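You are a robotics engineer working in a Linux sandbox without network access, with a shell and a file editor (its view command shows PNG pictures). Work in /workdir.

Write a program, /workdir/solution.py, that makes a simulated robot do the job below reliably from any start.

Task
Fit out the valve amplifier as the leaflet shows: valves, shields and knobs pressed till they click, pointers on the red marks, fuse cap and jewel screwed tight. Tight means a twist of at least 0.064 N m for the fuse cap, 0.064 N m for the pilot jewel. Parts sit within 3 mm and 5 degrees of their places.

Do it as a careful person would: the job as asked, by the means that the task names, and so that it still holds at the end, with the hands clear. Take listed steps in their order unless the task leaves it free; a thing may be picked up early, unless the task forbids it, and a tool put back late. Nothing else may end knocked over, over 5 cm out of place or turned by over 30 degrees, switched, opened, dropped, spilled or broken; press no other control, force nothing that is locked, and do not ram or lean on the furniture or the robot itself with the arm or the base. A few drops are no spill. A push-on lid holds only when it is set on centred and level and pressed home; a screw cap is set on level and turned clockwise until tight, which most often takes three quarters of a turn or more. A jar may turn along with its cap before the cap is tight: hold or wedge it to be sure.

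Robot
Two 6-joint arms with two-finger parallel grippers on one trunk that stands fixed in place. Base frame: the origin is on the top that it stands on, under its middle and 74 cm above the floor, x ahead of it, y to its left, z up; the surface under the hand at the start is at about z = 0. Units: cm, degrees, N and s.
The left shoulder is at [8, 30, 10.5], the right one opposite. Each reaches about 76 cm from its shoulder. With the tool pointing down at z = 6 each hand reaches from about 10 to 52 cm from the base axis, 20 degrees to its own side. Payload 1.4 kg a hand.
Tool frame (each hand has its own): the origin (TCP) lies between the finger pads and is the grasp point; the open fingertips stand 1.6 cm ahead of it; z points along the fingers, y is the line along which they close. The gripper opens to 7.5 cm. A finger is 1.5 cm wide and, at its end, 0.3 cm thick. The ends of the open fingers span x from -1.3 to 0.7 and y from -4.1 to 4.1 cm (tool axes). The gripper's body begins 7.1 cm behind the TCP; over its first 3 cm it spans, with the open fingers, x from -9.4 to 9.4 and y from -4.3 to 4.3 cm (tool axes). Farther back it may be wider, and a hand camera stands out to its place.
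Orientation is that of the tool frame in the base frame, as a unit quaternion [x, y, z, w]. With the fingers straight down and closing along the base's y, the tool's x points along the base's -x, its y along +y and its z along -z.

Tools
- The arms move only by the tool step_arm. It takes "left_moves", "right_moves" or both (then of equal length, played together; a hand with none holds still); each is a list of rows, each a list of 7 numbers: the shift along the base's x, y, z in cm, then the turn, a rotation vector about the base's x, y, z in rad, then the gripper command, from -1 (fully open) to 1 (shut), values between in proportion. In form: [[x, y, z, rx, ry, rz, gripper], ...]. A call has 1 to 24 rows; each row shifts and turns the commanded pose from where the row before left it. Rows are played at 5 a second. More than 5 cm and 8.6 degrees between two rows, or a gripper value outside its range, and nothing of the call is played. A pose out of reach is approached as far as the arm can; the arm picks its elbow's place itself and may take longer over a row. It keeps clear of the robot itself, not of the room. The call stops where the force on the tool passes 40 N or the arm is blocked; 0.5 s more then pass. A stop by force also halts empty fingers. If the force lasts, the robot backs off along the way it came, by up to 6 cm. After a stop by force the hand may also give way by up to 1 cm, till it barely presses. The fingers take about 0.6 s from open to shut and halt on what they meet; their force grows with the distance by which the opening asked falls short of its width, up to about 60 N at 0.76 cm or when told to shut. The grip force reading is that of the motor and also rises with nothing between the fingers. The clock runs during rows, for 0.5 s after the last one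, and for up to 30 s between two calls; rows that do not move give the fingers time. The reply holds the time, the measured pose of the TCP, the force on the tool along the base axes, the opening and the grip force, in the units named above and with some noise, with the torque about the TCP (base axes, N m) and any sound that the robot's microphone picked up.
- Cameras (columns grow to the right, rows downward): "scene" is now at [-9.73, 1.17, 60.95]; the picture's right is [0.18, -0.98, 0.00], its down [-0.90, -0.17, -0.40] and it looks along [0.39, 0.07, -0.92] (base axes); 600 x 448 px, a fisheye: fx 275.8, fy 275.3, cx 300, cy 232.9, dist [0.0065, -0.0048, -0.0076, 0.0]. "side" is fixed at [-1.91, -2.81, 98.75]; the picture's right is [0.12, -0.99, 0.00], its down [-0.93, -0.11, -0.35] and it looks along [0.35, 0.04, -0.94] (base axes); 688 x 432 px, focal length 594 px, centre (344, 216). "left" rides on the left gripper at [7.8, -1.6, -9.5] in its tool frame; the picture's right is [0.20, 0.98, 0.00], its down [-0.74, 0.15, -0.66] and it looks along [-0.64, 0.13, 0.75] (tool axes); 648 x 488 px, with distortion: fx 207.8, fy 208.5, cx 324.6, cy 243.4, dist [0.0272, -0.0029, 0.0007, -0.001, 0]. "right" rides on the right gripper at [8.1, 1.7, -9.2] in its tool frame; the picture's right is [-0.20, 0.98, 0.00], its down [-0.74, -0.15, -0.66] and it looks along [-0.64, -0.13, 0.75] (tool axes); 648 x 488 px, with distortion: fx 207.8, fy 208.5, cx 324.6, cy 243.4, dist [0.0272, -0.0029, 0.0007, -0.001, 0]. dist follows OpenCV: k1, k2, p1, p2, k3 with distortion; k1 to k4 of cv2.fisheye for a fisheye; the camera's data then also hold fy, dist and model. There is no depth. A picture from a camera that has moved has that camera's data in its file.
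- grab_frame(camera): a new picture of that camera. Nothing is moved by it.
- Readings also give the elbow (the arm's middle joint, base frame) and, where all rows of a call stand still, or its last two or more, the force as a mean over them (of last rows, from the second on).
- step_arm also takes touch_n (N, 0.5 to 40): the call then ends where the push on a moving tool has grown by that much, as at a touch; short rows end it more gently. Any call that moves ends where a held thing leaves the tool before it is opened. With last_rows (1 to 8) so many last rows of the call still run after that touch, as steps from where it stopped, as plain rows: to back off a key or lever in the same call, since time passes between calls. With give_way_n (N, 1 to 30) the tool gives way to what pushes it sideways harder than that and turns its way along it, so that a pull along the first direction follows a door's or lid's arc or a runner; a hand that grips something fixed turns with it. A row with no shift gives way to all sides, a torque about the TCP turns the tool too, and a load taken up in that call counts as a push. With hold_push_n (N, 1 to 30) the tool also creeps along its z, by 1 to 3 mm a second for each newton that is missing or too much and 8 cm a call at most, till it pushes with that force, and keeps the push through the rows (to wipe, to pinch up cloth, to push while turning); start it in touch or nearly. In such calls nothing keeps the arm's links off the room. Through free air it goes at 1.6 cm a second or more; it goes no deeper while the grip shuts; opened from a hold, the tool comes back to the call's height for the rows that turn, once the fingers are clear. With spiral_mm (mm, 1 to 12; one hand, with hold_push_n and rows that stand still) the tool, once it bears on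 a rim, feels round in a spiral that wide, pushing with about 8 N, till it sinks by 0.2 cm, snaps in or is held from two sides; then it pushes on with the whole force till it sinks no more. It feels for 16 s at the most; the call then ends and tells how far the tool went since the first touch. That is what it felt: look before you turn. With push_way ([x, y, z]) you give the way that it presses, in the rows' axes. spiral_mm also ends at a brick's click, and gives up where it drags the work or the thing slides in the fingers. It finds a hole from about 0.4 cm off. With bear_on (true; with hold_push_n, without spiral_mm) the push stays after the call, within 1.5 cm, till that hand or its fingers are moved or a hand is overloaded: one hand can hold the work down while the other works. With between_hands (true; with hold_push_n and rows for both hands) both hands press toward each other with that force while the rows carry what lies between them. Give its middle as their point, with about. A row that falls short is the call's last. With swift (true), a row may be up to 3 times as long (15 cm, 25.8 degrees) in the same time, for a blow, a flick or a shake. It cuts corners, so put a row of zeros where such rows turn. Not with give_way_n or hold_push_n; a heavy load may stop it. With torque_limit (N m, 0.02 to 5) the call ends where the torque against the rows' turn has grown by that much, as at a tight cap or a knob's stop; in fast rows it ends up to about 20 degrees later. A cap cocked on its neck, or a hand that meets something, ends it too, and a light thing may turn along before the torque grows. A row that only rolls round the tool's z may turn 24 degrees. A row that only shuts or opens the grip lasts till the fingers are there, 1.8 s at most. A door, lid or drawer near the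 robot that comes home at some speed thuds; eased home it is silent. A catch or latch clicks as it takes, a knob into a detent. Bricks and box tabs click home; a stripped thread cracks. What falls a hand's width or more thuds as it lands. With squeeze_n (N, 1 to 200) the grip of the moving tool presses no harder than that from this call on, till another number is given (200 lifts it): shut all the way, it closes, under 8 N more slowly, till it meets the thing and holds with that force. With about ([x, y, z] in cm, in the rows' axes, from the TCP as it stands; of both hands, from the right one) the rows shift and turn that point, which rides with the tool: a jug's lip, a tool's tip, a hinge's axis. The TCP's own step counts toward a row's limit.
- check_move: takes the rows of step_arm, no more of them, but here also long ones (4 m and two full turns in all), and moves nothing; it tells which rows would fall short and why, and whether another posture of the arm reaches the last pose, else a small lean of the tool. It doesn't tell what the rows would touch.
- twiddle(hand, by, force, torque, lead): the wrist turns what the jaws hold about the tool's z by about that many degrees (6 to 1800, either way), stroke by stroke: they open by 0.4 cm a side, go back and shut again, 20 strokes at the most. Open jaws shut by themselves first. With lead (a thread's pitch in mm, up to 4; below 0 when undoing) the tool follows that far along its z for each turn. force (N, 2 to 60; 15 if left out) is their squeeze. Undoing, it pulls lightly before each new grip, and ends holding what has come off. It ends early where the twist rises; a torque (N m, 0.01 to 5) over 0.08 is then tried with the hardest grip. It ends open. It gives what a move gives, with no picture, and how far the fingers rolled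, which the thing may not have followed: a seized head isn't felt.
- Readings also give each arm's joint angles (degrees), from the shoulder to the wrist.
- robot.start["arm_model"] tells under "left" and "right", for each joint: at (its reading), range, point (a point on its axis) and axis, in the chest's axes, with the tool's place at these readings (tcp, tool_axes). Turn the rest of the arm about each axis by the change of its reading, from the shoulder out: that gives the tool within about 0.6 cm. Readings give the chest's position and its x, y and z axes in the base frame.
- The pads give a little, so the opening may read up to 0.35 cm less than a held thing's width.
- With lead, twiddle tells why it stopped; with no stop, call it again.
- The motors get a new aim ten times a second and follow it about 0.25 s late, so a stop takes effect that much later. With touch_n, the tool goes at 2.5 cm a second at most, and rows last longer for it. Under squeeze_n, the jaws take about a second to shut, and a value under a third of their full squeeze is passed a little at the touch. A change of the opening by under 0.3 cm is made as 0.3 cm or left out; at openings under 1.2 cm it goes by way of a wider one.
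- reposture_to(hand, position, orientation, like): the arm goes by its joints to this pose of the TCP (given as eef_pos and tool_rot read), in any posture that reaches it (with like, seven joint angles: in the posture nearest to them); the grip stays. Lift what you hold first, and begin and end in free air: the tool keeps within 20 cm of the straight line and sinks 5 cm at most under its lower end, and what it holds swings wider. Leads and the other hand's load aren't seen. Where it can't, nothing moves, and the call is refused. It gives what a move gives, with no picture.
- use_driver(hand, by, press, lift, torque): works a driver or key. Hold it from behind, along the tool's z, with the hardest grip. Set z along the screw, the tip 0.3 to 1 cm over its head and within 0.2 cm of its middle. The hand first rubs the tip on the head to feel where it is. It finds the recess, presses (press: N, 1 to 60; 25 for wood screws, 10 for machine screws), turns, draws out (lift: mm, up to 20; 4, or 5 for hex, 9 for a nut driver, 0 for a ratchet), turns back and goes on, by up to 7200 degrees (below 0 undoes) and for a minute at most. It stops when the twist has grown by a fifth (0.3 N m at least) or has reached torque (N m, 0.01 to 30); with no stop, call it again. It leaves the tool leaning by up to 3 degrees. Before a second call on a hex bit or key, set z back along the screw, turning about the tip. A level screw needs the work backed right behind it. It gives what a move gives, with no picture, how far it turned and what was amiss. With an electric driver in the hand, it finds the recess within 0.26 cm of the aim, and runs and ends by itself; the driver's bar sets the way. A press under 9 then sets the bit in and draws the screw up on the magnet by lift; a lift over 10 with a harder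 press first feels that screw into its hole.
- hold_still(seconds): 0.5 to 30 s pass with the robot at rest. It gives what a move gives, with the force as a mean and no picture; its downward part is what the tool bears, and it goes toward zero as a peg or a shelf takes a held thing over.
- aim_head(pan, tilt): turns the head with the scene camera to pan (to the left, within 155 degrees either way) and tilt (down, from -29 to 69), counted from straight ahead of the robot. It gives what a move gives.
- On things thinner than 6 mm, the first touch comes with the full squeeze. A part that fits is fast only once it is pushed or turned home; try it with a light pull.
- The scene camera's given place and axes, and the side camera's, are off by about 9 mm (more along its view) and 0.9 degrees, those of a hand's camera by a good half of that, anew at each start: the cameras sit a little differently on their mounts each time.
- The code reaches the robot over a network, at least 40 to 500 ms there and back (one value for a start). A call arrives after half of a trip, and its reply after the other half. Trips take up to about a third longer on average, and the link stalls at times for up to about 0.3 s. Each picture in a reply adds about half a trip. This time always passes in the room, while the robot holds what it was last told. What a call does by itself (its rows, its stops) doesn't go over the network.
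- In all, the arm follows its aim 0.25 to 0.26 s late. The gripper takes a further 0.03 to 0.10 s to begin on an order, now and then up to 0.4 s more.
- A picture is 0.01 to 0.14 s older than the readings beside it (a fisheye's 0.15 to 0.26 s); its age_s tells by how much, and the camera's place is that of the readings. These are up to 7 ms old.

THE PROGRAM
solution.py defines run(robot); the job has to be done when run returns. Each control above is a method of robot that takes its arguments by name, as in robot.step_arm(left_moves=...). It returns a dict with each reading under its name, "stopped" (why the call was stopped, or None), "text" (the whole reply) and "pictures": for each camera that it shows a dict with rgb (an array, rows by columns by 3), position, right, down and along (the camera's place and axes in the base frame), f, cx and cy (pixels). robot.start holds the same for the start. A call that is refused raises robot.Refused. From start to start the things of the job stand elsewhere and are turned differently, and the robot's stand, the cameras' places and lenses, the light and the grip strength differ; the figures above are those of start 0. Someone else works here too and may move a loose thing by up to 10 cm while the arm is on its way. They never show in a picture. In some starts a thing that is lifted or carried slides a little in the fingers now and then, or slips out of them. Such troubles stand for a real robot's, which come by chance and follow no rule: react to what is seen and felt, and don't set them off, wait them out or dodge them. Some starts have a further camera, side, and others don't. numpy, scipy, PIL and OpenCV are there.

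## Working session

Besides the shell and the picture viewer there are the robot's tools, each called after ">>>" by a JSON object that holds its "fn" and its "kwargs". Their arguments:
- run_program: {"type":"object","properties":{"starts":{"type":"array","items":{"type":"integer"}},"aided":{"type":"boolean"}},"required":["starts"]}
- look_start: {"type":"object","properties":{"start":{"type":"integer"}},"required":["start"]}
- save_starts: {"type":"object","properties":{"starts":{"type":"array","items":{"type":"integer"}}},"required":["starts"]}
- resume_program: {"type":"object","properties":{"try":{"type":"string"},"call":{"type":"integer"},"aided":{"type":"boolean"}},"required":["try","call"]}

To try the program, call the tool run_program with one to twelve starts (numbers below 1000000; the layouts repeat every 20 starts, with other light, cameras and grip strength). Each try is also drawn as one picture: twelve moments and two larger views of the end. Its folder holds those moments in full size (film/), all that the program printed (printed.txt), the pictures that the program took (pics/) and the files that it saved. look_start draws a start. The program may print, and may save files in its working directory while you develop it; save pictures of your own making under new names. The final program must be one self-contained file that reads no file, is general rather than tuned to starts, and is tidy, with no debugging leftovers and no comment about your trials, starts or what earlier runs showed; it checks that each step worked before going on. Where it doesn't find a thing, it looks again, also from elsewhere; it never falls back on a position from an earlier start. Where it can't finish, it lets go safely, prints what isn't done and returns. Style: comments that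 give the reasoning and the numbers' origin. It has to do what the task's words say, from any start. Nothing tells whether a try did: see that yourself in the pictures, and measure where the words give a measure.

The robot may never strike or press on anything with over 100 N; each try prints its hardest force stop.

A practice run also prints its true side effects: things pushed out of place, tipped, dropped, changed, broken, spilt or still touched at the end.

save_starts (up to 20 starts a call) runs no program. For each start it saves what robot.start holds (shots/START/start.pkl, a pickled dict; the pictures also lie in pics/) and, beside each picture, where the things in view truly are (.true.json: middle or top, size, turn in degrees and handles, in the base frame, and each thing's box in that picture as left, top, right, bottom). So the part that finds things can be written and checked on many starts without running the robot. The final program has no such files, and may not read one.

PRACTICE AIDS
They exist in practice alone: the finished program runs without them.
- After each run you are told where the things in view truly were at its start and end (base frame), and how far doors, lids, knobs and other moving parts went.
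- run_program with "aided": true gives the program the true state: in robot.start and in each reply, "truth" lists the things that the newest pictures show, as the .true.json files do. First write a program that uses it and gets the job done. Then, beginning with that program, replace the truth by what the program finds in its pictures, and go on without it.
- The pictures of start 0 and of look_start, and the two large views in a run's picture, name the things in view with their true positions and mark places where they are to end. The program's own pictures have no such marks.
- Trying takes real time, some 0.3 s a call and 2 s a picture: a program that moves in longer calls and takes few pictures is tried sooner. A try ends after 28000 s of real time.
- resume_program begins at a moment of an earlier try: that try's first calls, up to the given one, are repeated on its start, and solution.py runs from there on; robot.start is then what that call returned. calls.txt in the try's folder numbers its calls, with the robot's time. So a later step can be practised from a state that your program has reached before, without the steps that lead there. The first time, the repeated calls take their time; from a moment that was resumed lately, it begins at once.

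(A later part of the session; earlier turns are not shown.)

```bash
cd /workdir && cp sol_025.py solution.py && md5sum solution.py; for s in 87 88 91 105 109; do echo "== $s"; grep -E "UNDO" runs/027_start$s/out.txt | grep -v "UNDO mz" | sed -E 's/array//g; s/ +/ /g'; done
```

```text
ec8d6f42f6549df984c78179a6d41b3d  solution.py
== 87
 1451 UNDO turned {'fuse cap': 734, 'pilot jewel': 758}
 1464 UNDO before fuse cap (([-2.2 , 12.23, 0.93]), 37)
 1483 UNDO fuse cap 0.064 stopped hand turned 0.8 (([-2.2 , 12.23, 0.93]), 37) (([-2.2 , 12.23, 0.93]), 37)
 1502 UNDO fuse cap 0.064 stopped hand turned 1.1 (([-2.2 , 12.23, 0.93]), 37) (([-2.2 , 12.23, 0.93]), 38)
 1515 UNDO fuse cap 0.2 free hand turned 29.1 (([-2.2 , 12.23, 0.93]), 38) (([-2.2 , 12.23, 0.93]), 66)
 1532 UNDO fuse cap 0.064 free hand turned 29.3 (([-2.2 , 12.23, 0.93]), 66) (([-2.2 , 12.23, 0.93]), 95)
 1545 UNDO fuse cap 0.064 free hand turned 29.2 (([-2.2 , 12.23, 0.93]), 96) (([-2.2 , 12.23, 0.93]), 125)
 1559 UNDO fuse cap 0.08 free hand turned 29.1 (([-2.2 , 12.23, 0.93]), 125) (([-2.2 , 12.23, 0.93]), 154)
 1575 UNDO before pilot jewel (([ -2.2 , -12.18, 0.33]), -20)
 1594 UNDO pilot jewel 0.064 stopped hand turned 1.1 (([ -2.2 , -12.18, 0.33]), -20) (([ -2.2 , -12.18, 0.33]), -19)
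 1609 UNDO pilot jewel 0.064 stopped hand turned 0.9 (([ -2.2 , -12.18, 0.33]), -19) (([ -2.2 , -12.18, 0.33]), -18)
 1623 UNDO pilot jewel 0.2 free hand turned 29.5 (([ -2.2 , -12.18, 0.33]), -18) (([ -2.2 , -12.18, 0.33]), 11)
 1644 UNDO pilot jewel 0.064 free hand turned 29.5 (([ -2.2 , -12.18, 0.33]), 11) (([ -2.2 , -12.18, 0.33]), 40)
 1657 UNDO pilot jewel 0.064 free hand turned 29.3 (([ -2.2 , -12.18, 0.33]), 40) (([ -2.2 , -12.18, 0.33]), 69)
 1670 UNDO pilot jewel 0.08 free hand turned 29.5 (([ -2.2 , -12.18, 0.33]), 69) (([ -2.2 , -12.18, 0.33]), 99)
== 88
 1409 UNDO turned {'fuse cap': 732, 'pilot jewel': 718}
 1423 UNDO before fuse cap (([-2.2 , 12.2 , 0.93]), -13)
 1442 UNDO fuse cap 0.064 stopped hand turned 1.5 (([-2.2 , 12.2 , 0.93]), -13) (([-2.2 , 12.2 , 0.93]), -11)
 1456 UNDO fuse cap 0.064 stopped hand turned 1.6 (([-2.2 , 12.2 , 0.93]), -11) (([-2.2 , 12.2 , 0.93]), -10)
 1468 UNDO fuse cap 0.2 free hand turned 28.9 (([-2.2 , 12.2 , 0.93]), -10) (([-2.2 , 12.2 , 0.93]), 20)
 1481 UNDO fuse cap 0.064 free hand turned 29.4 (([-2.2 , 12.2 , 0.93]), 20) (([-2.2 , 12.2 , 0.93]), 48)
 1501 UNDO fuse cap 0.064 free hand turned 29.0 (([-2.2 , 12.2 , 0.93]), 48) (([-2.2 , 12.2 , 0.93]), 76)
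 1517 UNDO fuse cap 0.08 free hand turned 28.7 (([-2.2 , 12.2 , 0.93]), 75) (([-2.2 , 12.2 , 0.93]), 103)
 1534 UNDO before pilot jewel (([ -2.2 , -12.2 , 0.33]), 5)
 1552 UNDO pilot jewel 0.064 stopped hand turned 1.3 (([ -2.2 , -12.2 , 0.33]), 5) (([ -2.2 , -12.2 , 0.33]), 7)
 1570 UNDO pilot jewel 0.064 stopped hand turned 1.0 (([ -2.2 , -12.2 , 0.33]), 7) (([ -2.2 , -12.2 , 0.33]), 9)
 1582 UNDO pilot jewel 0.2 free hand turned 29.1 (([ -2.2 , -12.2 , 0.33]), 9) (([ -2.2 , -12.2 , 0.33]), 39)
 1596 UNDO pilot jewel 0.064 free hand turned 29.5 (([ -2.2 , -12.2 , 0.33]), 39) (([ -2.2 , -12.2 , 0.33]), 70)
 1608 UNDO pilot jewel 0.064 free hand turned 29.5 (([ -2.2 , -12.2 , 0.33]), 70) (([ -2.2 , -12.2 , 0.33]), 101)
 1625 UNDO pilot jewel 0.08 free hand turned 29.3 (([ -2.2 , -12.2 , 0.33]), 101) (([ -2.2 , -12.2 , 0.33]), 131)
== 91
 1357 UNDO turned {'fuse cap': 732, 'pilot jewel': 770}
 1372 UNDO before fuse cap (([-2.18, 12.24, 0.93]), -30)
 1391 UNDO fuse cap 0.064 stopped hand turned 1.3 (([-2.18, 12.24, 0.93]), -30) (([-2.18, 12.24, 0.93]), -28)
 1405 UNDO fuse cap 0.064 stopped hand turned 1.5 (([-2.18, 12.24, 0.93]), -28) (([-2.18, 12.24, 0.93]), -27)
 1418 UNDO fuse cap 0.2 free hand turned 29.4 (([-2.18, 12.24, 0.93]), -27) (([-2.18, 12.24, 0.93]), 3)
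 1430 UNDO fuse cap 0.064 free hand turned 29.1 (([-2.18, 12.24, 0.93]), 3) (([-2.18, 12.24, 0.93]), 33)
 1446 UNDO fuse cap 0.064 free hand turned 29.2 (([-2.18, 12.24, 0.93]), 33) (([-2.18, 12.24, 0.93]), 63)
 1458 UNDO fuse cap 0.08 free hand turned 29.2 (([-2.18, 12.24, 0.93]), 64) (([-2.18, 12.24, 0.93]), 93)
 1470 UNDO before pilot jewel (([ -2.22, -12.16, 0.33]), -64)
 1484 UNDO pilot jewel 0.064 stopped hand turned 1.1 (([ -2.22, -12.16, 0.33]), -64) (([ -2.22, -12.16, 0.33]), -64)
 1498 UNDO pilot jewel 0.064 stopped hand turned 0.9 (([ -2.22, -12.16, 0.33]), -64) (([ -2.22, -12.16, 0.33]), -63)
 1510 UNDO pilot jewel 0.2 free hand turned 29.2 (([ -2.22, -12.16, 0.33]), -63) (([ -2.22, -12.16, 0.33]), -37)
 1524 UNDO pilot jewel 0.064 free hand turned 29.4 (([ -2.22, -12.16, 0.33]), -37) (([ -2.22, -12.16, 0.33]), -10)
 1537 UNDO pilot jewel 0.064 free hand turned 29.2 (([ -2.22, -12.16, 0.33]), -10) (([ -2.22, -12.16, 0.33]), 17)
 1554 UNDO pilot jewel 0.08 free hand turned 29.3 (([ -2.22, -12.16, 0.33]), 17) (([ -2.22, -12.16, 0.33]), 45)
== 105
 1423 UNDO turned {'fuse cap': 734, 'pilot jewel': 748}
 1435 UNDO before fuse cap (([-2.21, 12.15, 0.93]), -89)
 1453 UNDO fuse cap 0.064 stopped hand turned 1.9 (([-2.21, 12.15, 0.93]), -89) (([-2.21, 12.15, 0.93]), -87)
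 1468 UNDO fuse cap 0.064 stopped hand turned 1.7 (([-2.21, 12.15, 0.93]), -87) (([-2.21, 12.15, 0.93]), -85)
 1481 UNDO fuse cap 0.2 free hand turned 28.8 (([-2.21, 12.15, 0.93]), -85) (([-2.21, 12.15, 0.93]), -57)
 1492 UNDO fuse cap 0.064 free hand turned 28.8 (([-2.21, 12.15, 0.93]), -58) (([-2.21, 12.15, 0.93]), -29)
 1504 UNDO fuse cap 0.064 free hand turned 28.8 (([-2.21, 12.15, 0.93]), -29) (([-2.21, 12.15, 0.93]), -1)
 1518 UNDO fuse cap 0.08 free hand turned 28.6 (([-2.21, 12.15, 0.93]), -1) (([-2.21, 12.15, 0.93]), 27)
 1533 UNDO before pilot jewel (([ -2.18, -12.26, 0.33]), -13)
 1547 UNDO pilot jewel 0.064 stopped hand turned 3.4 (([ -2.18, -12.26, 0.33]), -13) (([ -2.18, -12.26, 0.33]), -10)
 1562 UNDO pilot jewel 0.064 stopped hand turned 1.1 (([ -2.18, -12.26, 0.33]), -10) (([ -2.18, -12.26, 0.33]), -9)
 1574 UNDO pilot jewel 0.2 free hand turned 29.6 (([ -2.18, -12.26, 0.33]), -9) (([ -2.18, -12.26, 0.33]), 20)
 1586 UNDO pilot jewel 0.064 free hand turned 29.5 (([ -2.18, -12.26, 0.33]), 20) (([ -2.18, -12.26, 0.33]), 50)
 1599 UNDO pilot jewel 0.064 free hand turned 29.7 (([ -2.18, -12.26, 0.33]), 50) (([ -2.18, -12.26, 0.33]), 79)
 1611 UNDO pilot jewel 0.08 free hand turned 29.4 (([ -2.18, -12.26, 0.33]), 79) (([ -2.18, -12.26, 0.33]), 109)
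== 109
 1484 UNDO turned {'fuse cap': 749, 'pilot jewel': 758}
 1499 UNDO before fuse cap (([-2.2 , 12.2 , 0.93]), -22)
 1520 UNDO fuse cap 0.064 stopped hand turned 1.3 (([-2.2 , 12.2 , 0.93]), -22) (([-2.2 , 12.2 , 0.93]), -20)
 1537 UNDO fuse cap 0.064 stopped hand turned 0.8 (([-2.2 , 12.2 , 0.93]), -20) (([-2.2 , 12.2 , 0.93]), -19)
 1551 UNDO fuse cap 0.2 free hand turned 29.1 (([-2.2 , 12.2 , 0.93]), -19) (([-2.2 , 12.2 , 0.93]), 10)
 1565 UNDO fuse cap 0.064 free hand turned 28.9 (([-2.2 , 12.2 , 0.93]), 10) (([-2.2 , 12.2 , 0.93]), 39)
 1579 UNDO fuse cap 0.064 free hand turned 29.1 (([-2.2 , 12.2 , 0.93]), 39) (([-2.2 , 12.2 , 0.93]), 69)
 1593 UNDO fuse cap 0.08 free hand turned 28.8 (([-2.2 , 12.2 , 0.93]), 69) (([-2.2 , 12.2 , 0.93]), 98)
 1605 UNDO before pilot jewel (([ -2.2 , -12.2 , 0.33]), -45)
 1621 UNDO pilot jewel 0.064 stopped hand turned 0.8 (([ -2.2 , -12.2 , 0.33]), -45) (([ -2.2 , -12.2 , 0.33]), -43)
 1638 UNDO pilot jewel 0.064 stopped hand turned 0.9 (([ -2.2 , -12.2 , 0.33]), -43) (([ -2.2 , -12.2 , 0.33]), -41)
 1652 UNDO pilot jewel 0.2 free hand turned 29.7 (([ -2.2 , -12.2 , 0.33]), -41) (([ -2.2 , -12.2 , 0.33]), -10)
 1666 UNDO pilot jewel 0.064 free hand turned 29.5 (([ -2.2 , -12.2 , 0.33]), -9) (([ -2.2 , -12.2 , 0.33]), 21)
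 1685 UNDO pilot jewel 0.064 free hand turned 29.3 (([ -2.2 , -12.2 , 0.33]), 22) (([ -2.2 , -12.2 , 0.33]), 52)
 1700 UNDO pilot jewel 0.08 free hand turned 29.1 (([ -2.2 , -12.2 , 0.33]), 52) (([ -2.2 , -12.2 , 0.33]), 81)
```

```bash
cd /workdir && grep -n -i -E "force|stopped|PRINT" runs/027_start105/out.txt | grep -v UNDO | cut -c1-260 | head -30
```

```text
37:  198    ! 98 step_arm ['heard: snap', 'stopped in row 2 (left hand): the force on the tool passed its limit at 40 N (the readings are from after the stop); the commanded pose is now the mea']
206:  904    ! 457 step_arm ['stopped in row 4 (left hand): the torque grew by the amount asked; the commanded pose is now the measured one']
208:  913    ! 462 step_arm ['stopped in row 3 (left hand): the torque grew by the amount asked; the commanded pose is now the measured one']
236: 1104    ! 549 step_arm ['stopped in row 8 (right hand): the torque grew by the amount asked; the commanded pose is now the measured one']
238: 1121    ! 556 step_arm ['stopped in row 3 (right hand): the torque grew by the amount asked; the commanded pose is now the measured one']
335: 1451    ! 730 step_arm ['stopped in row 3 (left hand): the torque grew by the amount asked; the commanded pose is now the measured one']
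339: 1465    ! 738 step_arm ['stopped in row 3 (left hand): the torque grew by the amount asked; the commanded pose is now the measured one']
357: 1545    ! 778 step_arm ['stopped in row 3 (right hand): the torque grew by the amount asked; the commanded pose is now the measured one']
361: 1559    ! 786 step_arm ['stopped in row 3 (right hand): the torque grew by the amount asked; the commanded pose is now the measured one']
380: 1619 PRINT All parts are fitted.
```

```bash
cd /workdir && sed -n 28,40p runs/027_start105/out.txt | cut -c1-200; md5sum solution.py
```

```text
  178     settle x2 [-0.02  0.12 -0.16] lead [ 0.36 -0.5  -0.07 -0.36  0.37  0.47]
  178    measure 85 marks [6, 28] score [ 0.39  0.58  0.1  -0.1  -3.  ] at [4.86 0.08 2.12] moved [ 0.11 -0.13 -0.1 ] tilt 0.6 yaw -59.7 | err [ 0.06  0.06 -0.06] tilt 1 yaw -56.5
  187     settle x3 [0.07 0.01 0.12] lead [ 0.32 -0.8  -0.01 -0.48  0.39  0.56]
  187    measure 90 marks [5, 28] score [ 0.42  0.53  0.1  -0.1  -3.  ] at [4.82 0.06 1.62] moved [-0.01  0.02  0.01] tilt 0.1 yaw -59.5 | err [ 0.02  0.03 -0.06] tilt 1 yaw -55.5
  193     press 8 [4.86 0.03 0.79] [-0.3  0.5  3.9] 3.18 0
  194     press 11 [4.83 0.03 0.43] [-0.3  0.2  7. ] 3.18 0
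  195     press 14 [4.8  0.05 0.32] [ 2.5 -2.5 13.3] 3.18 0
  196     press 17 [4.72 0.08 0.2 ] [ 2.1 -0.8 15.9] 3.18 0
  197     press 20 [4.68 0.17 0.11] [ 1.7 -1.5 19.4] 3.18 0
  198    ! 98 step_arm ['heard: snap', 'stopped in row 2 (left hand): the force on the tool passed its limit at 40 N (the readings are from after the stop); the commanded pose is now the mea']
  199     press 23 [ 4.86 -0.03  0.01] [0.2 0.6 0. ] 3.2 1
  204    check 103 marks [6, 24] score 0.66 at [ 4.79 -0.01  0.09] moved [-0.01 -0.01  0.01] tilt 0.0 yaw 0.0 | err [-0.01  0.07  0.01] tilt 0 yaw -56.5
  204 == power valve (4.8, -5.8) call 103 cpu 52
ec8d6f42f6549df984c78179a6d41b3d  solution.py
```

>>> {"fn": "run_program", "kwargs": {"starts": [92,93,94,95,96,97,98,99,100,101,102,103]}}

```text
start 92: the program ran to its end; ended at 1344 s after 721 calls; force stops 0; side effects: none; picture: runs/028_start92/film.png
truly, at the start (base frame, cm): amplifier chassis middle [32.8, 5.4, 6.4], turned -89.0 degrees; mains fuse middle [34.1, 36.5, 2.7], turned -89.0 degrees; rectifier valve middle [34.2, 30.0, 5.6], turned -89.0 degrees; power valve middle [40.6, 36.6, 6.3], turned -89.0 degrees; power valve middle [40.7, 30.1, 6.3], turned -89.0 degrees; preamp valve middle [42.4, -17.9, 3.8], turned -89.0 degrees; preamp valve middle [42.5, -22.9, 3.8], turned -89.0 degrees; preamp valve middle [42.6, -27.9, 3.8], turned -89.0 degrees; valve shield middle [34.8, -16.0, 4.0], turned -89.0 degrees; valve shield middle [35.0, -22.2, 4.0], turned -89.0 degrees; valve shield middle [35.1, -28.4, 4.0], turned -89.0 degrees; fuse cap middle [26.4, 35.3, 2.5], turned -89.0 degrees; pilot jewel middle [26.6, 28.8, 2.1], turned -89.0 degrees; pointer knob middle [27.8, -15.8, 2.2],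 turned -54.0 degrees; pointer knob middle [27.9, -22.3, 2.2], turned -139.0 degrees; pointer knob middle [28.1, -28.2, 2.2], turned -74.0 degrees
truly, at the end (base frame, cm): amplifier chassis middle [32.8, 5.4, 6.4], turned -89.0 degrees; rectifier valve middle [37.5, 11.3, 10.5], turned -149.0 degrees; power valve middle [37.8, -0.3, 11.2], turned 125.0 degrees; power valve middle [37.6, 5.5, 11.2], turned -147.0 degrees; preamp valve middle [32.3, 11.2, 9.3], turned -79.0 degrees; preamp valve middle [32.4, 5.4, 9.3], turned -86.0 degrees; preamp valve middle [32.6, -0.4, 9.3], turned -93.0 degrees; valve shield middle [32.3, 11.2, 9.4], turned -87.0 degrees; valve shield middle [32.4, 5.4, 9.4], turned -150.0 degrees; valve shield middle [32.6, -0.4, 9.4], turned -70.0 degrees; fuse cap middle [30.3, 17.5, 8.8], turned -100.0 degrees; pilot jewel middle [30.9, -6.8, 7.8], turned -132.0 degrees; pointer knob middle [27.6, 11.1, 7.9], turned -88.0 degrees; pointer knob middle [27.8, 5.3, 7.9], turned -89.0 degrees; pointer knob middle [27.9, -0.5, 7.9], turned -89.0 degrees; amplifier job board middle [34.3, 5.4, 1.5], turned -89.0 degrees
All parts are fitted.

start 93: the program ran to its end; ended at 1276 s after 676 calls; force stops 0; side effects: none; picture: runs/028_start93/film.png
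truly, at the start (base frame, cm): amplifier chassis middle [32.5, 2.0, 6.4], turned -90.0 degrees; mains fuse middle [34.5, 33.0, 2.7], turned -90.0 degrees; rectifier valve middle [34.5, 26.5, 5.6], turned -90.0 degrees; power valve middle [41.0, 33.0, 6.3], turned -90.0 degrees; power valve middle [41.0, 26.5, 6.3], turned -90.0 degrees; preamp valve middle [41.5, -21.5, 3.8], turned -90.0 degrees; preamp valve middle [41.5, -26.5, 3.8], turned -90.0 degrees; preamp valve middle [41.5, -31.5, 3.8], turned -90.0 degrees; valve shield middle [34.0, -19.5, 4.0], turned -90.0 degrees; valve shield middle [34.0, -25.7, 4.0], turned -90.0 degrees; valve shield middle [34.0, -31.9, 4.0], turned -90.0 degrees; fuse cap middle [26.8, 32.0, 2.5], turned -90.0 degrees; pilot jewel middle [26.8, 25.5, 2.1], turned -90.0 degrees; pointer knob middle [27.0, -19.1, 2.2], turned -55.0 degrees; pointer knob middle [26.9, -25.6, 2.2], turned -140.0 degrees; pointer knob middle [27.0, -31.5, 2.2], turned -75.0 degrees
truly, at the end (base frame, cm): amplifier chassis middle [32.5, 2.0, 6.4], turned -90.0 degrees; rectifier valve middle [37.3, 7.8, 10.5], turned -148.0 degrees; power valve middle [37.3, -3.8, 11.2], turned -172.0 degrees; power valve middle [37.3, 2.0, 11.2], turned -145.0 degrees; preamp valve middle [32.1, 7.8, 9.3], turned -69.0 degrees; preamp valve middle [32.1, 2.0, 9.3], turned -86.0 degrees; preamp valve middle [32.1, -3.8, 9.3], turned -72.0 degrees; valve shield middle [32.1, 7.8, 9.4], turned -86.0 degrees; valve shield middle [32.1, 2.0, 9.4], turned -79.0 degrees; valve shield middle [32.1, -3.8, 9.4], turned -61.0 degrees; fuse cap middle [30.3, 14.2, 8.8], turned -107.0 degrees; pilot jewel middle [30.3, -10.2, 7.8], turned -122.0 degrees; pointer knob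 middle [27.4, 7.8, 7.9], turned -90.0 degrees; pointer knob middle [27.4, 2.0, 7.9], turned -91.0 degrees; pointer knob middle [27.4, -3.8, 7.9], turned -90.0 degrees; amplifier job board middle [34.0, 2.0, 1.5], turned -90.0 degrees
All parts are fitted.

start 94: the program ran to its end; ended at 1356 s after 724 calls; force stops 0; side effects: none; picture: runs/028_start94/film.png
truly, at the start (base frame, cm): amplifier chassis middle [32.6, 2.5, 6.4], turned -90.0 degrees; mains fuse middle [34.8, 33.4, 2.7], turned -90.0 degrees; rectifier valve middle [34.7, 26.9, 5.6], turned -90.0 degrees; power valve middle [41.3, 33.4, 6.3], turned -90.0 degrees; power valve middle [41.2, 26.9, 6.3], turned -90.0 degrees; preamp valve middle [41.5, -21.1, 3.8], turned -90.0 degrees; preamp valve middle [41.4, -26.1, 3.8], turned -90.0 degrees; preamp valve middle [41.4, -31.1, 3.8], turned -90.0 degrees; valve shield middle [34.0, -19.0, 4.0], turned -90.0 degrees; valve shield middle [34.0, -25.2, 4.0], turned -90.0 degrees; valve shield middle [33.9, -31.4, 4.0], turned -90.0 degrees; fuse cap middle [27.1, 32.5, 2.5], turned -90.0 degrees; pilot jewel middle [27.0, 26.0, 2.1], turned -90.0 degrees; pointer knob middle [27.0, -18.6, 2.2], turned -55.0 degrees; pointer knob middle [26.9, -25.1, 2.2], turned -140.0 degrees; pointer knob middle [26.9, -31.0, 2.2], turned -75.0 degrees
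truly, at the end (base frame, cm): amplifier chassis middle [32.6, 2.5, 6.4], turned -90.0 degrees; rectifier valve middle [37.4, 8.2, 10.5], turned -139.0 degrees; power valve middle [37.4, -3.4, 11.2], turned -174.0 degrees; power valve middle [37.4, 2.4, 11.2], turned -147.0 degrees; preamp valve middle [32.2, 8.3, 9.3], turned -70.0 degrees; preamp valve middle [32.2, 2.5, 9.3], turned -93.0 degrees; preamp valve middle [32.2, -3.3, 9.3], turned -80.0 degrees; valve shield middle [32.2, 8.3, 9.4], turned -86.0 degrees; valve shield middle [32.2, 2.5, 9.4], turned -98.0 degrees; valve shield middle [32.2, -3.3, 9.4], turned -58.0 degrees; fuse cap middle [30.5, 14.7, 8.8], turned -96.0 degrees; pilot jewel middle [30.3, -9.7, 7.8], turned -128.0 degrees; pointer knob middle [27.6, 8.3, 7.9], turned -90.0 degrees; pointer knob middle [27.5, 2.5, 7.9], turned -90.0 degrees; pointer knob middle [27.5, -3.3, 7.9], turned -90.0 degrees; amplifier job board middle [34.1, 2.5, 1.5], turned -90.0 degrees
All parts are fitted.

start 95: the program ran to its end; ended at 1335 s after 684 calls; force stops 0; side effects: none; picture: runs/028_start95/film.png
truly, at the start (base frame, cm): amplifier chassis middle [32.5, 2.0, 6.4], turned -90.0 degrees; mains fuse middle [34.5, 33.0, 2.7], turned -90.0 degrees; rectifier valve middle [34.5, 26.5, 5.6], turned -90.0 degrees; power valve middle [41.0, 33.0, 6.3], turned -90.0 degrees; power valve middle [41.0, 26.5, 6.3], turned -90.0 degrees; preamp valve middle [41.5, -21.5, 3.8], turned -90.0 degrees; preamp valve middle [41.5, -26.5, 3.8], turned -90.0 degrees; preamp valve middle [41.5, -31.5, 3.8], turned -90.0 degrees; valve shield middle [34.0, -19.5, 4.0], turned -90.0 degrees; valve shield middle [34.0,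 -25.7, 4.0], turned -90.0 degrees; valve shield middle [34.0, -31.9, 4.0], turned -90.0 degrees; fuse cap middle [26.8, 32.0, 2.5], turned -90.0 degrees; pilot jewel middle [26.8, 25.5, 2.1], turned -90.0 degrees; pointer knob middle [27.0, -19.1, 2.2], turned -55.0 degrees; pointer knob middle [26.9, -25.6, 2.2], turned -140.0 degrees; pointer knob middle [27.0, -31.5, 2.2], turned -75.0 degrees
truly, at the end (base frame, cm): amplifier chassis middle [32.5, 2.0, 6.4], turned -90.0 degrees; rectifier valve middle [37.3, 7.8, 10.5], turned -149.0 degrees; power valve middle [37.3, -3.8, 11.2], turned -173.0 degrees; power valve middle [37.3, 2.0, 11.2], turned -146.0 degrees; preamp valve middle [32.1, 7.8, 9.3], turned -79.0 degrees; preamp valve middle [32.1, 2.0, 9.3], turned -86.0 degrees; preamp valve middle [32.1, -3.8, 9.3], turned -73.0 degrees; valve shield middle [32.1, 7.8, 9.4], turned -159.0 degrees; valve shield middle [32.1, 2.0, 9.4], turned -80.0 degrees; valve shield middle [32.1, -3.8, 9.4], turned -63.0 degrees; fuse cap middle [30.3, 14.2, 8.8], turned -95.0 degrees; pilot jewel middle [30.3, -10.2, 7.8], turned -123.0 degrees; pointer knob middle [27.4, 7.8, 7.9], turned -90.0 degrees; pointer knob middle [27.4, 2.0, 7.9], turned -90.0 degrees; pointer knob middle [27.4, -3.8, 7.9], turned -90.0 degrees; amplifier job board middle [34.0, 2.0, 1.5], turned -90.0 degrees
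All parts are fitted.

start 96: the program ran to its end; ended at 1361 s after 664 calls; force stops 0; side effects: none; picture: runs/028_start96/film.png
truly, at the start (base frame, cm): amplifier chassis middle [32.5, 2.0, 6.4], turned -90.0 degrees; mains fuse middle [34.5, 33.0, 2.7], turned -90.0 degrees; rectifier valve middle [34.5, 26.5, 5.6], turned -90.0 degrees; power valve middle [41.0, 33.0, 6.3], turned -90.0 degrees; power valve middle [41.0, 26.5, 6.3], turned -90.0 degrees; preamp valve middle [41.5, -21.5, 3.8], turned -90.0 degrees; preamp valve middle [41.5, -26.5, 3.8], turned -90.0 degrees; preamp valve middle [41.5, -31.5, 3.8], turned -90.0 degrees; valve shield middle [34.0, -19.5, 4.0], turned -90.0 degrees; valve shield middle [34.0, -25.7, 4.0], turned -90.0 degrees; valve shield middle [34.0, -31.9, 4.0], turned -90.0 degrees; fuse cap middle [26.8, 32.0, 2.5], turned -90.0 degrees; pilot jewel middle [26.8, 25.5, 2.1], turned -90.0 degrees; pointer knob middle [27.0, -19.1, 2.2], turned -55.0 degrees; pointer knob middle [26.9, -25.6, 2.2], turned -140.0 degrees; pointer knob middle [27.0, -31.5, 2.2], turned -75.0 degrees
truly, at the end (base frame, cm): amplifier chassis middle [32.5, 2.0, 6.4], turned -90.0 degrees; rectifier valve middle [37.3, 7.8, 10.5], turned -148.0 degrees; power valve middle [37.3, -3.8, 11.2], turned -172.0 degrees; power valve middle [37.3, 2.0, 11.2], turned -144.0 degrees; preamp valve middle [32.1, 7.8, 9.3], turned -68.0 degrees; preamp valve middle [32.1, 2.0, 9.3], turned -84.0 degrees; preamp valve middle [32.1, -3.8, 9.3], turned -71.0 degrees; valve shield middle [32.1, 7.8, 9.4], turned -86.0 degrees; valve shield middle [32.1, 2.0, 9.4], turned -88.0 degrees; valve shield middle [32.1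, -3.8, 9.4], turned -60.0 degrees; fuse cap middle [30.3, 14.2, 8.8], turned -121.0 degrees; pilot jewel middle [30.3, -10.2, 7.8], turned -154.0 degrees; pointer knob middle [27.4, 7.8, 7.9], turned -91.0 degrees; pointer knob middle [27.4, 2.0, 7.9], turned -90.0 degrees; pointer knob middle [27.4, -3.8, 7.9], turned -90.0 degrees; amplifier job board middle [34.0, 2.0, 1.5], turned -90.0 degrees
All parts are fitted.

start 97: the program ran to its end; ended at 1334 s after 657 calls; force stops 1, the hardest at 40 N; side effects: none; picture: runs/028_start97/film.png
truly, at the start (base frame, cm): amplifier chassis middle [32.6, 1.8, 6.4], turned -90.0 degrees; mains fuse middle [34.7, 32.8, 2.7], turned -90.0 degrees; rectifier valve middle [34.6, 26.3, 5.6], turned -90.0 degrees; power valve middle [41.2, 32.8, 6.3], turned -90.0 degrees; power valve middle [41.1, 26.3, 6.3], turned -90.0 degrees; preamp valve middle [41.6, -21.7, 3.8], turned -90.0 degrees; preamp valve middle [41.6, -26.7, 3.8], turned -90.0 degrees; preamp valve middle [41.6, -31.7, 3.8], turned -90.0 degrees; valve shield middle [34.1, -19.7, 4.0], turned -90.0 degrees; valve shield middle [34.1, -25.9, 4.0], turned -90.0 degrees; valve shield middle [34.1, -32.1, 4.0], turned -90.0 degrees; fuse cap middle [27.0, 31.8, 2.5], turned -90.0 degrees; pilot jewel middle [26.9, 25.3, 2.1], turned -90.0 degrees; pointer knob middle [27.1, -19.3, 2.2], turned -55.0 degrees; pointer knob middle [27.0, -25.8, 2.2], turned -140.0 degrees; pointer knob middle [27.1, -31.7, 2.2], turned -75.0 degrees
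truly, at the end (base frame, cm): amplifier chassis middle [32.6, 1.8, 6.4], turned -90.0 degrees; rectifier valve middle [37.4, 7.6, 10.5], turned -149.0 degrees; power valve middle [37.4, -4.0, 11.2], turned -173.0 degrees; power valve middle [37.4, 1.8, 11.2], turned -146.0 degrees; preamp valve middle [32.2, 7.6, 9.3], turned -77.0 degrees; preamp valve middle [32.2, 1.8, 9.3], turned -84.0 degrees; preamp valve middle [32.2, -4.0, 9.3], turned -81.0 degrees; valve shield middle [32.2, 7.6, 9.4], turned -85.0 degrees; valve shield middle [32.2, 1.8, 9.4], turned -87.0 degrees; valve shield middle [32.2, -4.0, 9.4], turned -59.0 degrees; fuse cap middle [30.4, 14.0, 8.8], turned -95.0 degrees; pilot jewel middle [30.4, -10.4, 7.8], turned -124.0 degrees; pointer knob middle [27.6, 7.6, 7.9], turned -90.0 degrees; pointer knob middle [27.5, 1.8, 7.9], turned -91.0 degrees; pointer knob middle [27.5, -4.0, 7.9], turned -90.0 degrees; amplifier job board middle [34.1, 1.8, 1.5], turned -90.0 degrees
All parts are fitted.

start 98: the program ran to its end; ended at 1371 s after 707 calls; force stops 0; side effects: none; picture: runs/028_start98/film.png
truly, at the start (base frame, cm): amplifier chassis middle [32.5, 2.0, 6.4], turned -90.0 degrees; mains fuse middle [34.5, 33.0, 2.7], turned -90.0 degrees; rectifier valve middle [34.5, 26.5, 5.6], turned -90.0 degrees; power valve middle [41.0, 33.0, 6.3], turned -90.0 degrees; power valve middle [41.0, 26.5, 6.3], turned -90.0 degrees; preamp valve middle [41.5, -21.5, 3.8], turned -90.0 degrees; preamp valve middle [41.5, -26.5, 3.8], turned -90.0 degrees; preamp valve middle [41.5, -31.5, 3.8], turned -90.0 degrees; valve shield middle [34.0, -19.5, 4.0], turned -90.0 degrees; valve shield middle [34.0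, -25.7, 4.0], turned -90.0 degrees; valve shield middle [34.0, -31.9, 4.0], turned -90.0 degrees; fuse cap middle [26.8, 32.0, 2.5], turned -90.0 degrees; pilot jewel middle [26.8, 25.5, 2.1], turned -90.0 degrees; pointer knob middle [27.0, -19.1, 2.2], turned -55.0 degrees; pointer knob middle [26.9, -25.6, 2.2], turned -140.0 degrees; pointer knob middle [27.0, -31.5, 2.2], turned -75.0 degrees
truly, at the end (base frame, cm): amplifier chassis middle [32.5, 2.0, 6.4], turned -90.0 degrees; rectifier valve middle [37.3, 7.8, 10.5], turned -148.0 degrees; power valve middle [37.3, -3.8, 11.2], turned -173.0 degrees; power valve middle [37.3, 2.0, 11.2], turned -145.0 degrees; preamp valve middle [32.1, 7.8, 9.3], turned -77.0 degrees; preamp valve middle [32.1, 2.0, 9.3], turned -85.0 degrees; preamp valve middle [32.1, -3.8, 9.3], turned -72.0 degrees; valve shield middle [32.1, 7.8, 9.4], turned -89.0 degrees; valve shield middle [32.1, 2.0, 9.4], turned -94.0 degrees; valve shield middle [32.1, -3.8, 9.4], turned -60.0 degrees; fuse cap middle [30.3, 14.2, 8.8], turned -109.0 degrees; pilot jewel middle [30.3, -10.2, 7.8], turned -124.0 degrees; pointer knob middle [27.4, 7.8, 7.9], turned -90.0 degrees; pointer knob middle [27.4, 2.0, 7.9], turned -90.0 degrees; pointer knob middle [27.4, -3.8, 7.9], turned -90.0 degrees; amplifier job board middle [34.0, 2.0, 1.5], turned -90.0 degrees
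All parts are fitted.

start 99: the program ran to its end; ended at 1326 s after 673 calls; force stops 0; side effects: none; picture: runs/028_start99/film.png
truly, at the start (base frame, cm): amplifier chassis middle [32.9, 1.1, 6.4], turned -89.0 degrees; mains fuse middle [34.6, 32.1, 2.7], turned -89.0 degrees; rectifier valve middle [34.6, 25.6, 5.6], turned -89.0 degrees; power valve middle [41.1, 32.2, 6.3], turned -89.0 degrees; power valve middle [41.1, 25.7, 6.3], turned -89.0 degrees; preamp valve middle [42.1, -22.3, 3.8], turned -89.0 degrees; preamp valve middle [42.1, -27.3, 3.8], turned -89.0 degrees; preamp valve middle [42.2, -32.3, 3.8], turned -89.0 degrees; valve shield middle [34.6, -20.4, 4.0], turned -89.0 degrees; valve shield middle [34.6, -26.6, 4.0], turned -89.0 degrees; valve shield middle [34.7, -32.8, 4.0], turned -89.0 degrees; fuse cap middle [26.9, 31.1, 2.5], turned -89.0 degrees; pilot jewel middle [26.9, 24.6, 2.1], turned -89.0 degrees; pointer knob middle [27.6, -20.0, 2.2], turned -54.0 degrees; pointer knob middle [27.6, -26.5, 2.2], turned -139.0 degrees; pointer knob middle [27.7, -32.5, 2.2], turned -74.0 degrees
truly, at the end (base frame, cm): amplifier chassis middle [32.9, 1.1, 6.4], turned -89.0 degrees; rectifier valve middle [37.6, 7.0, 10.5], turned -147.0 degrees; power valve middle [37.7, -4.6, 11.2], turned -173.0 degrees; power valve middle [37.7, 1.2, 11.2], turned -145.0 degrees; preamp valve middle [32.4, 6.9, 9.3], turned -78.0 degrees; preamp valve middle [32.5, 1.1, 9.3], turned -85.0 degrees; preamp valve middle [32.5, -4.7, 9.3], turned -74.0 degrees; valve shield middle [32.4, 6.9, 9.4], turned -93.0 degrees; valve shield middle [32.5, 1.1, 9.4], turned -78.0 degrees; valve shield middle [32.5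, -4.7, 9.4], turned -70.0 degrees; fuse cap middle [30.6, 13.3, 8.8], turned -96.0 degrees; pilot jewel middle [30.8, -11.1, 7.8], turned -123.0 degrees; pointer knob middle [27.7, 6.9, 7.9], turned -90.0 degrees; pointer knob middle [27.8, 1.1, 7.9], turned -90.0 degrees; pointer knob middle [27.9, -4.7, 7.9], turned -90.0 degrees; amplifier job board middle [34.4, 1.1, 1.5], turned -89.0 degrees
All parts are fitted.

start 100: the program ran to its end; ended at 1434 s after 688 calls; force stops 0; side effects: none; picture: runs/028_start100/film.png
truly, at the start (base frame, cm): amplifier chassis middle [33.3, 2.1, 6.4], turned -91.0 degrees; mains fuse middle [35.8, 33.1, 2.7], turned -91.0 degrees; rectifier valve middle [35.7, 26.6, 5.6], turned -91.0 degrees; power valve middle [42.3, 33.0, 6.3], turned -91.0 degrees; power valve middle [42.2, 26.5, 6.3], turned -91.0 degrees; preamp valve middle [41.9, -21.5, 3.8], turned -91.0 degrees; preamp valve middle [41.8, -26.5, 3.8], turned -91.0 degrees; preamp valve middle [41.7, -31.5, 3.8], turned -91.0 degrees; valve shield middle [34.4, -19.4, 4.0], turned -91.0 degrees; valve shield middle [34.3, -25.6, 4.0], turned -91.0 degrees; valve shield middle [34.2, -31.8, 4.0], turned -91.0 degrees; fuse cap middle [28.1, 32.2, 2.5], turned -91.0 degrees; pilot jewel middle [28.0, 25.7, 2.1], turned -91.0 degrees; pointer knob middle [27.4, -18.8, 2.2], turned -56.0 degrees; pointer knob middle [27.3, -25.3, 2.2], turned -141.0 degrees; pointer knob middle [27.3, -31.3, 2.2], turned -76.0 degrees
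truly, at the end (base frame, cm): amplifier chassis middle [33.3, 2.1, 6.4], turned -91.0 degrees; rectifier valve middle [38.2, 7.9, 10.5], turned -149.0 degrees; power valve middle [38.0, -3.7, 11.2], turned -174.0 degrees; power valve middle [38.1, 2.1, 11.2], turned -146.0 degrees; preamp valve middle [33.0, 7.9, 9.3], turned -70.0 degrees; preamp valve middle [32.9, 2.1, 9.3], turned -66.0 degrees; preamp valve middle [32.8, -3.7, 9.3], turned -73.0 degrees; valve shield middle [33.0, 7.9, 9.4], turned -88.0 degrees; valve shield middle [32.9, 2.1, 9.4], turned -100.0 degrees; valve shield middle [32.8, -3.7, 9.4], turned -62.0 degrees; fuse cap middle [31.3, 14.4, 8.8], turned -126.0 degrees; pilot jewel middle [30.9, -10.0, 7.8], turned -158.0 degrees; pointer knob middle [28.3, 8.0, 7.9], turned -91.0 degrees; pointer knob middle [28.2, 2.2, 7.9], turned -91.0 degrees; pointer knob middle [28.1, -3.6, 7.9], turned -91.0 degrees; amplifier job board middle [34.8, 2.1, 1.5], turned -91.0 degrees
All parts are fitted.

start 101: the program ran to its end; ended at 2178 s after 673 calls; force stops 0; side effects: none; picture: runs/028_start101/film.png
truly, at the start (base frame, cm): amplifier chassis middle [32.6, 1.5, 6.4], turned -89.0 degrees; mains fuse middle [33.8, 32.6, 2.7], turned -89.0 degrees; rectifier valve middle [34.0, 26.1, 5.6], turned -89.0 degrees; power valve middle [40.3, 32.7, 6.3], turned -89.0 degrees; power valve middle [40.5, 26.2, 6.3], turned -89.0 degrees; preamp valve middle [42.2, -21.7, 3.8], turned -89.0 degrees; preamp valve middle [42.4, -26.7, 3.8], turned -89.0 degrees; preamp valve middle [42.5, -31.7, 3.8], turned -89.0 degrees; valve shield middle [34.7, -19.9, 4.0], turned -89.0 degrees; valve shield middle [34.8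, -26.1, 4.0], turned -89.0 degrees; valve shield middle [35.0, -32.3, 4.0], turned -89.0 degrees; fuse cap middle [26.2, 31.4, 2.5], turned -89.0 degrees; pilot jewel middle [26.3, 24.9, 2.1], turned -89.0 degrees; pointer knob middle [27.7, -19.7, 2.2], turned -54.0 degrees; pointer knob middle [27.8, -26.2, 2.2], turned -139.0 degrees; pointer knob middle [28.0, -32.1, 2.2], turned -74.0 degrees
truly, at the end (base frame, cm): amplifier chassis middle [32.6, 1.5, 6.4], turned -89.0 degrees; mains fuse middle [33.8, 32.6, 2.7], turned -89.0 degrees; rectifier valve middle [37.3, 7.4, 10.5], turned -147.0 degrees; power valve middle [37.5, -4.1, 11.2], turned -172.0 degrees; power valve middle [37.4, 1.7, 11.2], turned -145.0 degrees; preamp valve middle [32.1, 7.3, 9.3], turned -67.0 degrees; preamp valve middle [32.2, 1.5, 9.3], turned -74.0 degrees; preamp valve middle [32.4, -4.3, 9.3], turned -72.0 degrees; valve shield middle [43.5, -16.1, 2.6], turned -65.0 degrees; valve shield middle [32.1, 7.3, 9.4], turned -82.0 degrees; valve shield middle [32.2, 1.5, 9.4], turned -64.0 degrees; fuse cap middle [26.2, 31.4, 2.5], turned -89.0 degrees; pilot jewel middle [26.3, 24.9, 2.1], turned -89.0 degrees; pointer knob middle [27.7, -19.7, 2.2], turned -54.0 degrees; pointer knob middle [27.8, -26.2, 2.2], turned -139.0 degrees; pointer knob middle [28.0, -32.1, 2.2], turned -74.0 degrees
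Trying again: no valve shield is in sight.
Trying again: no valve shield is in sight.
Trying again: no valve shield is in sight.
Giving up: no valve shield is in sight.
Not done: valve shield, fuse, fuse cap, pilot jewel, pointer knob, pointer knob, pointer knob.

start 102: the program ran to its end; ended at 1438 s after 704 calls; force stops 0; side effects: none; picture: runs/028_start102/film.png
truly, at the start (base frame, cm): amplifier chassis middle [33.0, 1.6, 6.4], turned -90.0 degrees; mains fuse middle [35.1, 32.6, 2.7], turned -90.0 degrees; rectifier valve middle [35.1, 26.1, 5.6], turned -90.0 degrees; power valve middle [41.6, 32.6, 6.3], turned -90.0 degrees; power valve middle [41.6, 26.1, 6.3], turned -90.0 degrees; preamp valve middle [41.9, -21.9, 3.8], turned -90.0 degrees; preamp valve middle [41.9, -26.9, 3.8], turned -90.0 degrees; preamp valve middle [41.8, -31.9, 3.8], turned -90.0 degrees; valve shield middle [34.4, -19.9, 4.0], turned -90.0 degrees; valve shield middle [34.4, -26.1, 4.0], turned -90.0 degrees; valve shield middle [34.3, -32.3, 4.0], turned -90.0 degrees; fuse cap middle [27.4, 31.6, 2.5], turned -90.0 degrees; pilot jewel middle [27.4, 25.1, 2.1], turned -90.0 degrees; pointer knob middle [27.4, -19.4, 2.2], turned -55.0 degrees; pointer knob middle [27.3, -25.9, 2.2], turned -140.0 degrees; pointer knob middle [27.4, -31.9, 2.2], turned -75.0 degrees
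truly, at the end (base frame, cm): amplifier chassis middle [33.0, 1.6, 6.4], turned -90.0 degrees; rectifier valve middle [37.8, 7.4, 10.5], turned -148.0 degrees; power valve middle [37.7, -4.2, 11.2], turned -173.0 degrees; power valve middle [37.8, 1.6, 11.2], turned -145.0 degrees; preamp valve middle [32.6, 7.4, 9.3], turned -79.0 degrees; preamp valve middle [32.6, 1.6, 9.3], turned -93.0 degrees; preamp valve middle [32.6, -4.2, 9.3], turned -72.0 degrees; valve shield middle [32.6, 7.4, 9.4], turned -94.0 degrees; valve shield middle [32.6, 1.6, 9.4], turned -78.0 degrees; valve shield middle [32.6, -4.2, 9.4], turned -62.0 degrees; fuse cap middle [30.8, 13.8, 8.8], turned -116.0 degrees; pilot jewel middle [30.7, -10.6, 7.8], turned -156.0 degrees; pointer knob middle [27.9, 7.4, 7.9], turned -91.0 degrees; pointer knob middle [27.9, 1.6, 7.9], turned -91.0 degrees; pointer knob middle [27.9, -4.2, 7.9], turned -91.0 degrees; amplifier job board middle [34.5, 1.6, 1.5], turned -90.0 degrees
All parts are fitted.

start 103: the program ran to its end; ended at 1241 s after 634 calls; force stops 1, the hardest at 40 N; side effects: none; picture: runs/028_start103/film.png
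truly, at the start (base frame, cm): amplifier chassis middle [32.5, 2.0, 6.4], turned -90.0 degrees; mains fuse middle [34.5, 33.0, 2.7], turned -90.0 degrees; rectifier valve middle [34.5, 26.5, 5.6], turned -90.0 degrees; power valve middle [41.0, 33.0, 6.3], turned -90.0 degrees; power valve middle [41.0, 26.5, 6.3], turned -90.0 degrees; preamp valve middle [41.5, -21.5, 3.8], turned -90.0 degrees; preamp valve middle [41.5, -26.5, 3.8], turned -90.0 degrees; preamp valve middle [41.5, -31.5, 3.8], turned -90.0 degrees; valve shield middle [34.0, -19.5, 4.0], turned -90.0 degrees; valve shield middle [34.0, -25.7, 4.0], turned -90.0 degrees; valve shield middle [34.0, -31.9, 4.0], turned -90.0 degrees; fuse cap middle [26.8, 32.0, 2.5], turned -90.0 degrees; pilot jewel middle [26.8, 25.5, 2.1], turned -90.0 degrees; pointer knob middle [27.0, -19.1, 2.2], turned -55.0 degrees; pointer knob middle [26.9, -25.6, 2.2], turned -140.0 degrees; pointer knob middle [27.0, -31.5, 2.2], turned -75.0 degrees
truly, at the end (base frame, cm): amplifier chassis middle [32.5, 2.0, 6.4], turned -90.0 degrees; rectifier valve middle [37.3, 7.8, 10.5], turned -149.0 degrees; power valve middle [37.3, -3.8, 11.2], turned -173.0 degrees; power valve middle [37.3, 2.0, 11.2], turned -146.0 degrees; preamp valve middle [32.1, 7.8, 9.3], turned -68.0 degrees; preamp valve middle [32.1, 2.0, 9.3], turned -86.0 degrees; preamp valve middle [32.1, -3.8, 9.3], turned -72.0 degrees; valve shield middle [32.1, 7.8, 9.4], turned -86.0 degrees; valve shield middle [32.1, 2.0, 9.4], turned -89.0 degrees; valve shield middle [32.1, -3.8, 9.4], turned -58.0 degrees; fuse cap middle [30.3, 14.2, 8.8], turned -96.0 degrees; pilot jewel middle [30.3, -10.2, 7.8], turned -125.0 degrees; pointer knob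 middle [27.4, 7.8, 7.9], turned -90.0 degrees; pointer knob middle [27.4, 2.0, 7.9], turned -90.0 degrees; pointer knob middle [27.4, -3.8, 7.9], turned -91.0 degrees; amplifier job board middle [34.0, 2.0, 1.5], turned -90.0 degrees
All parts are fitted.
```

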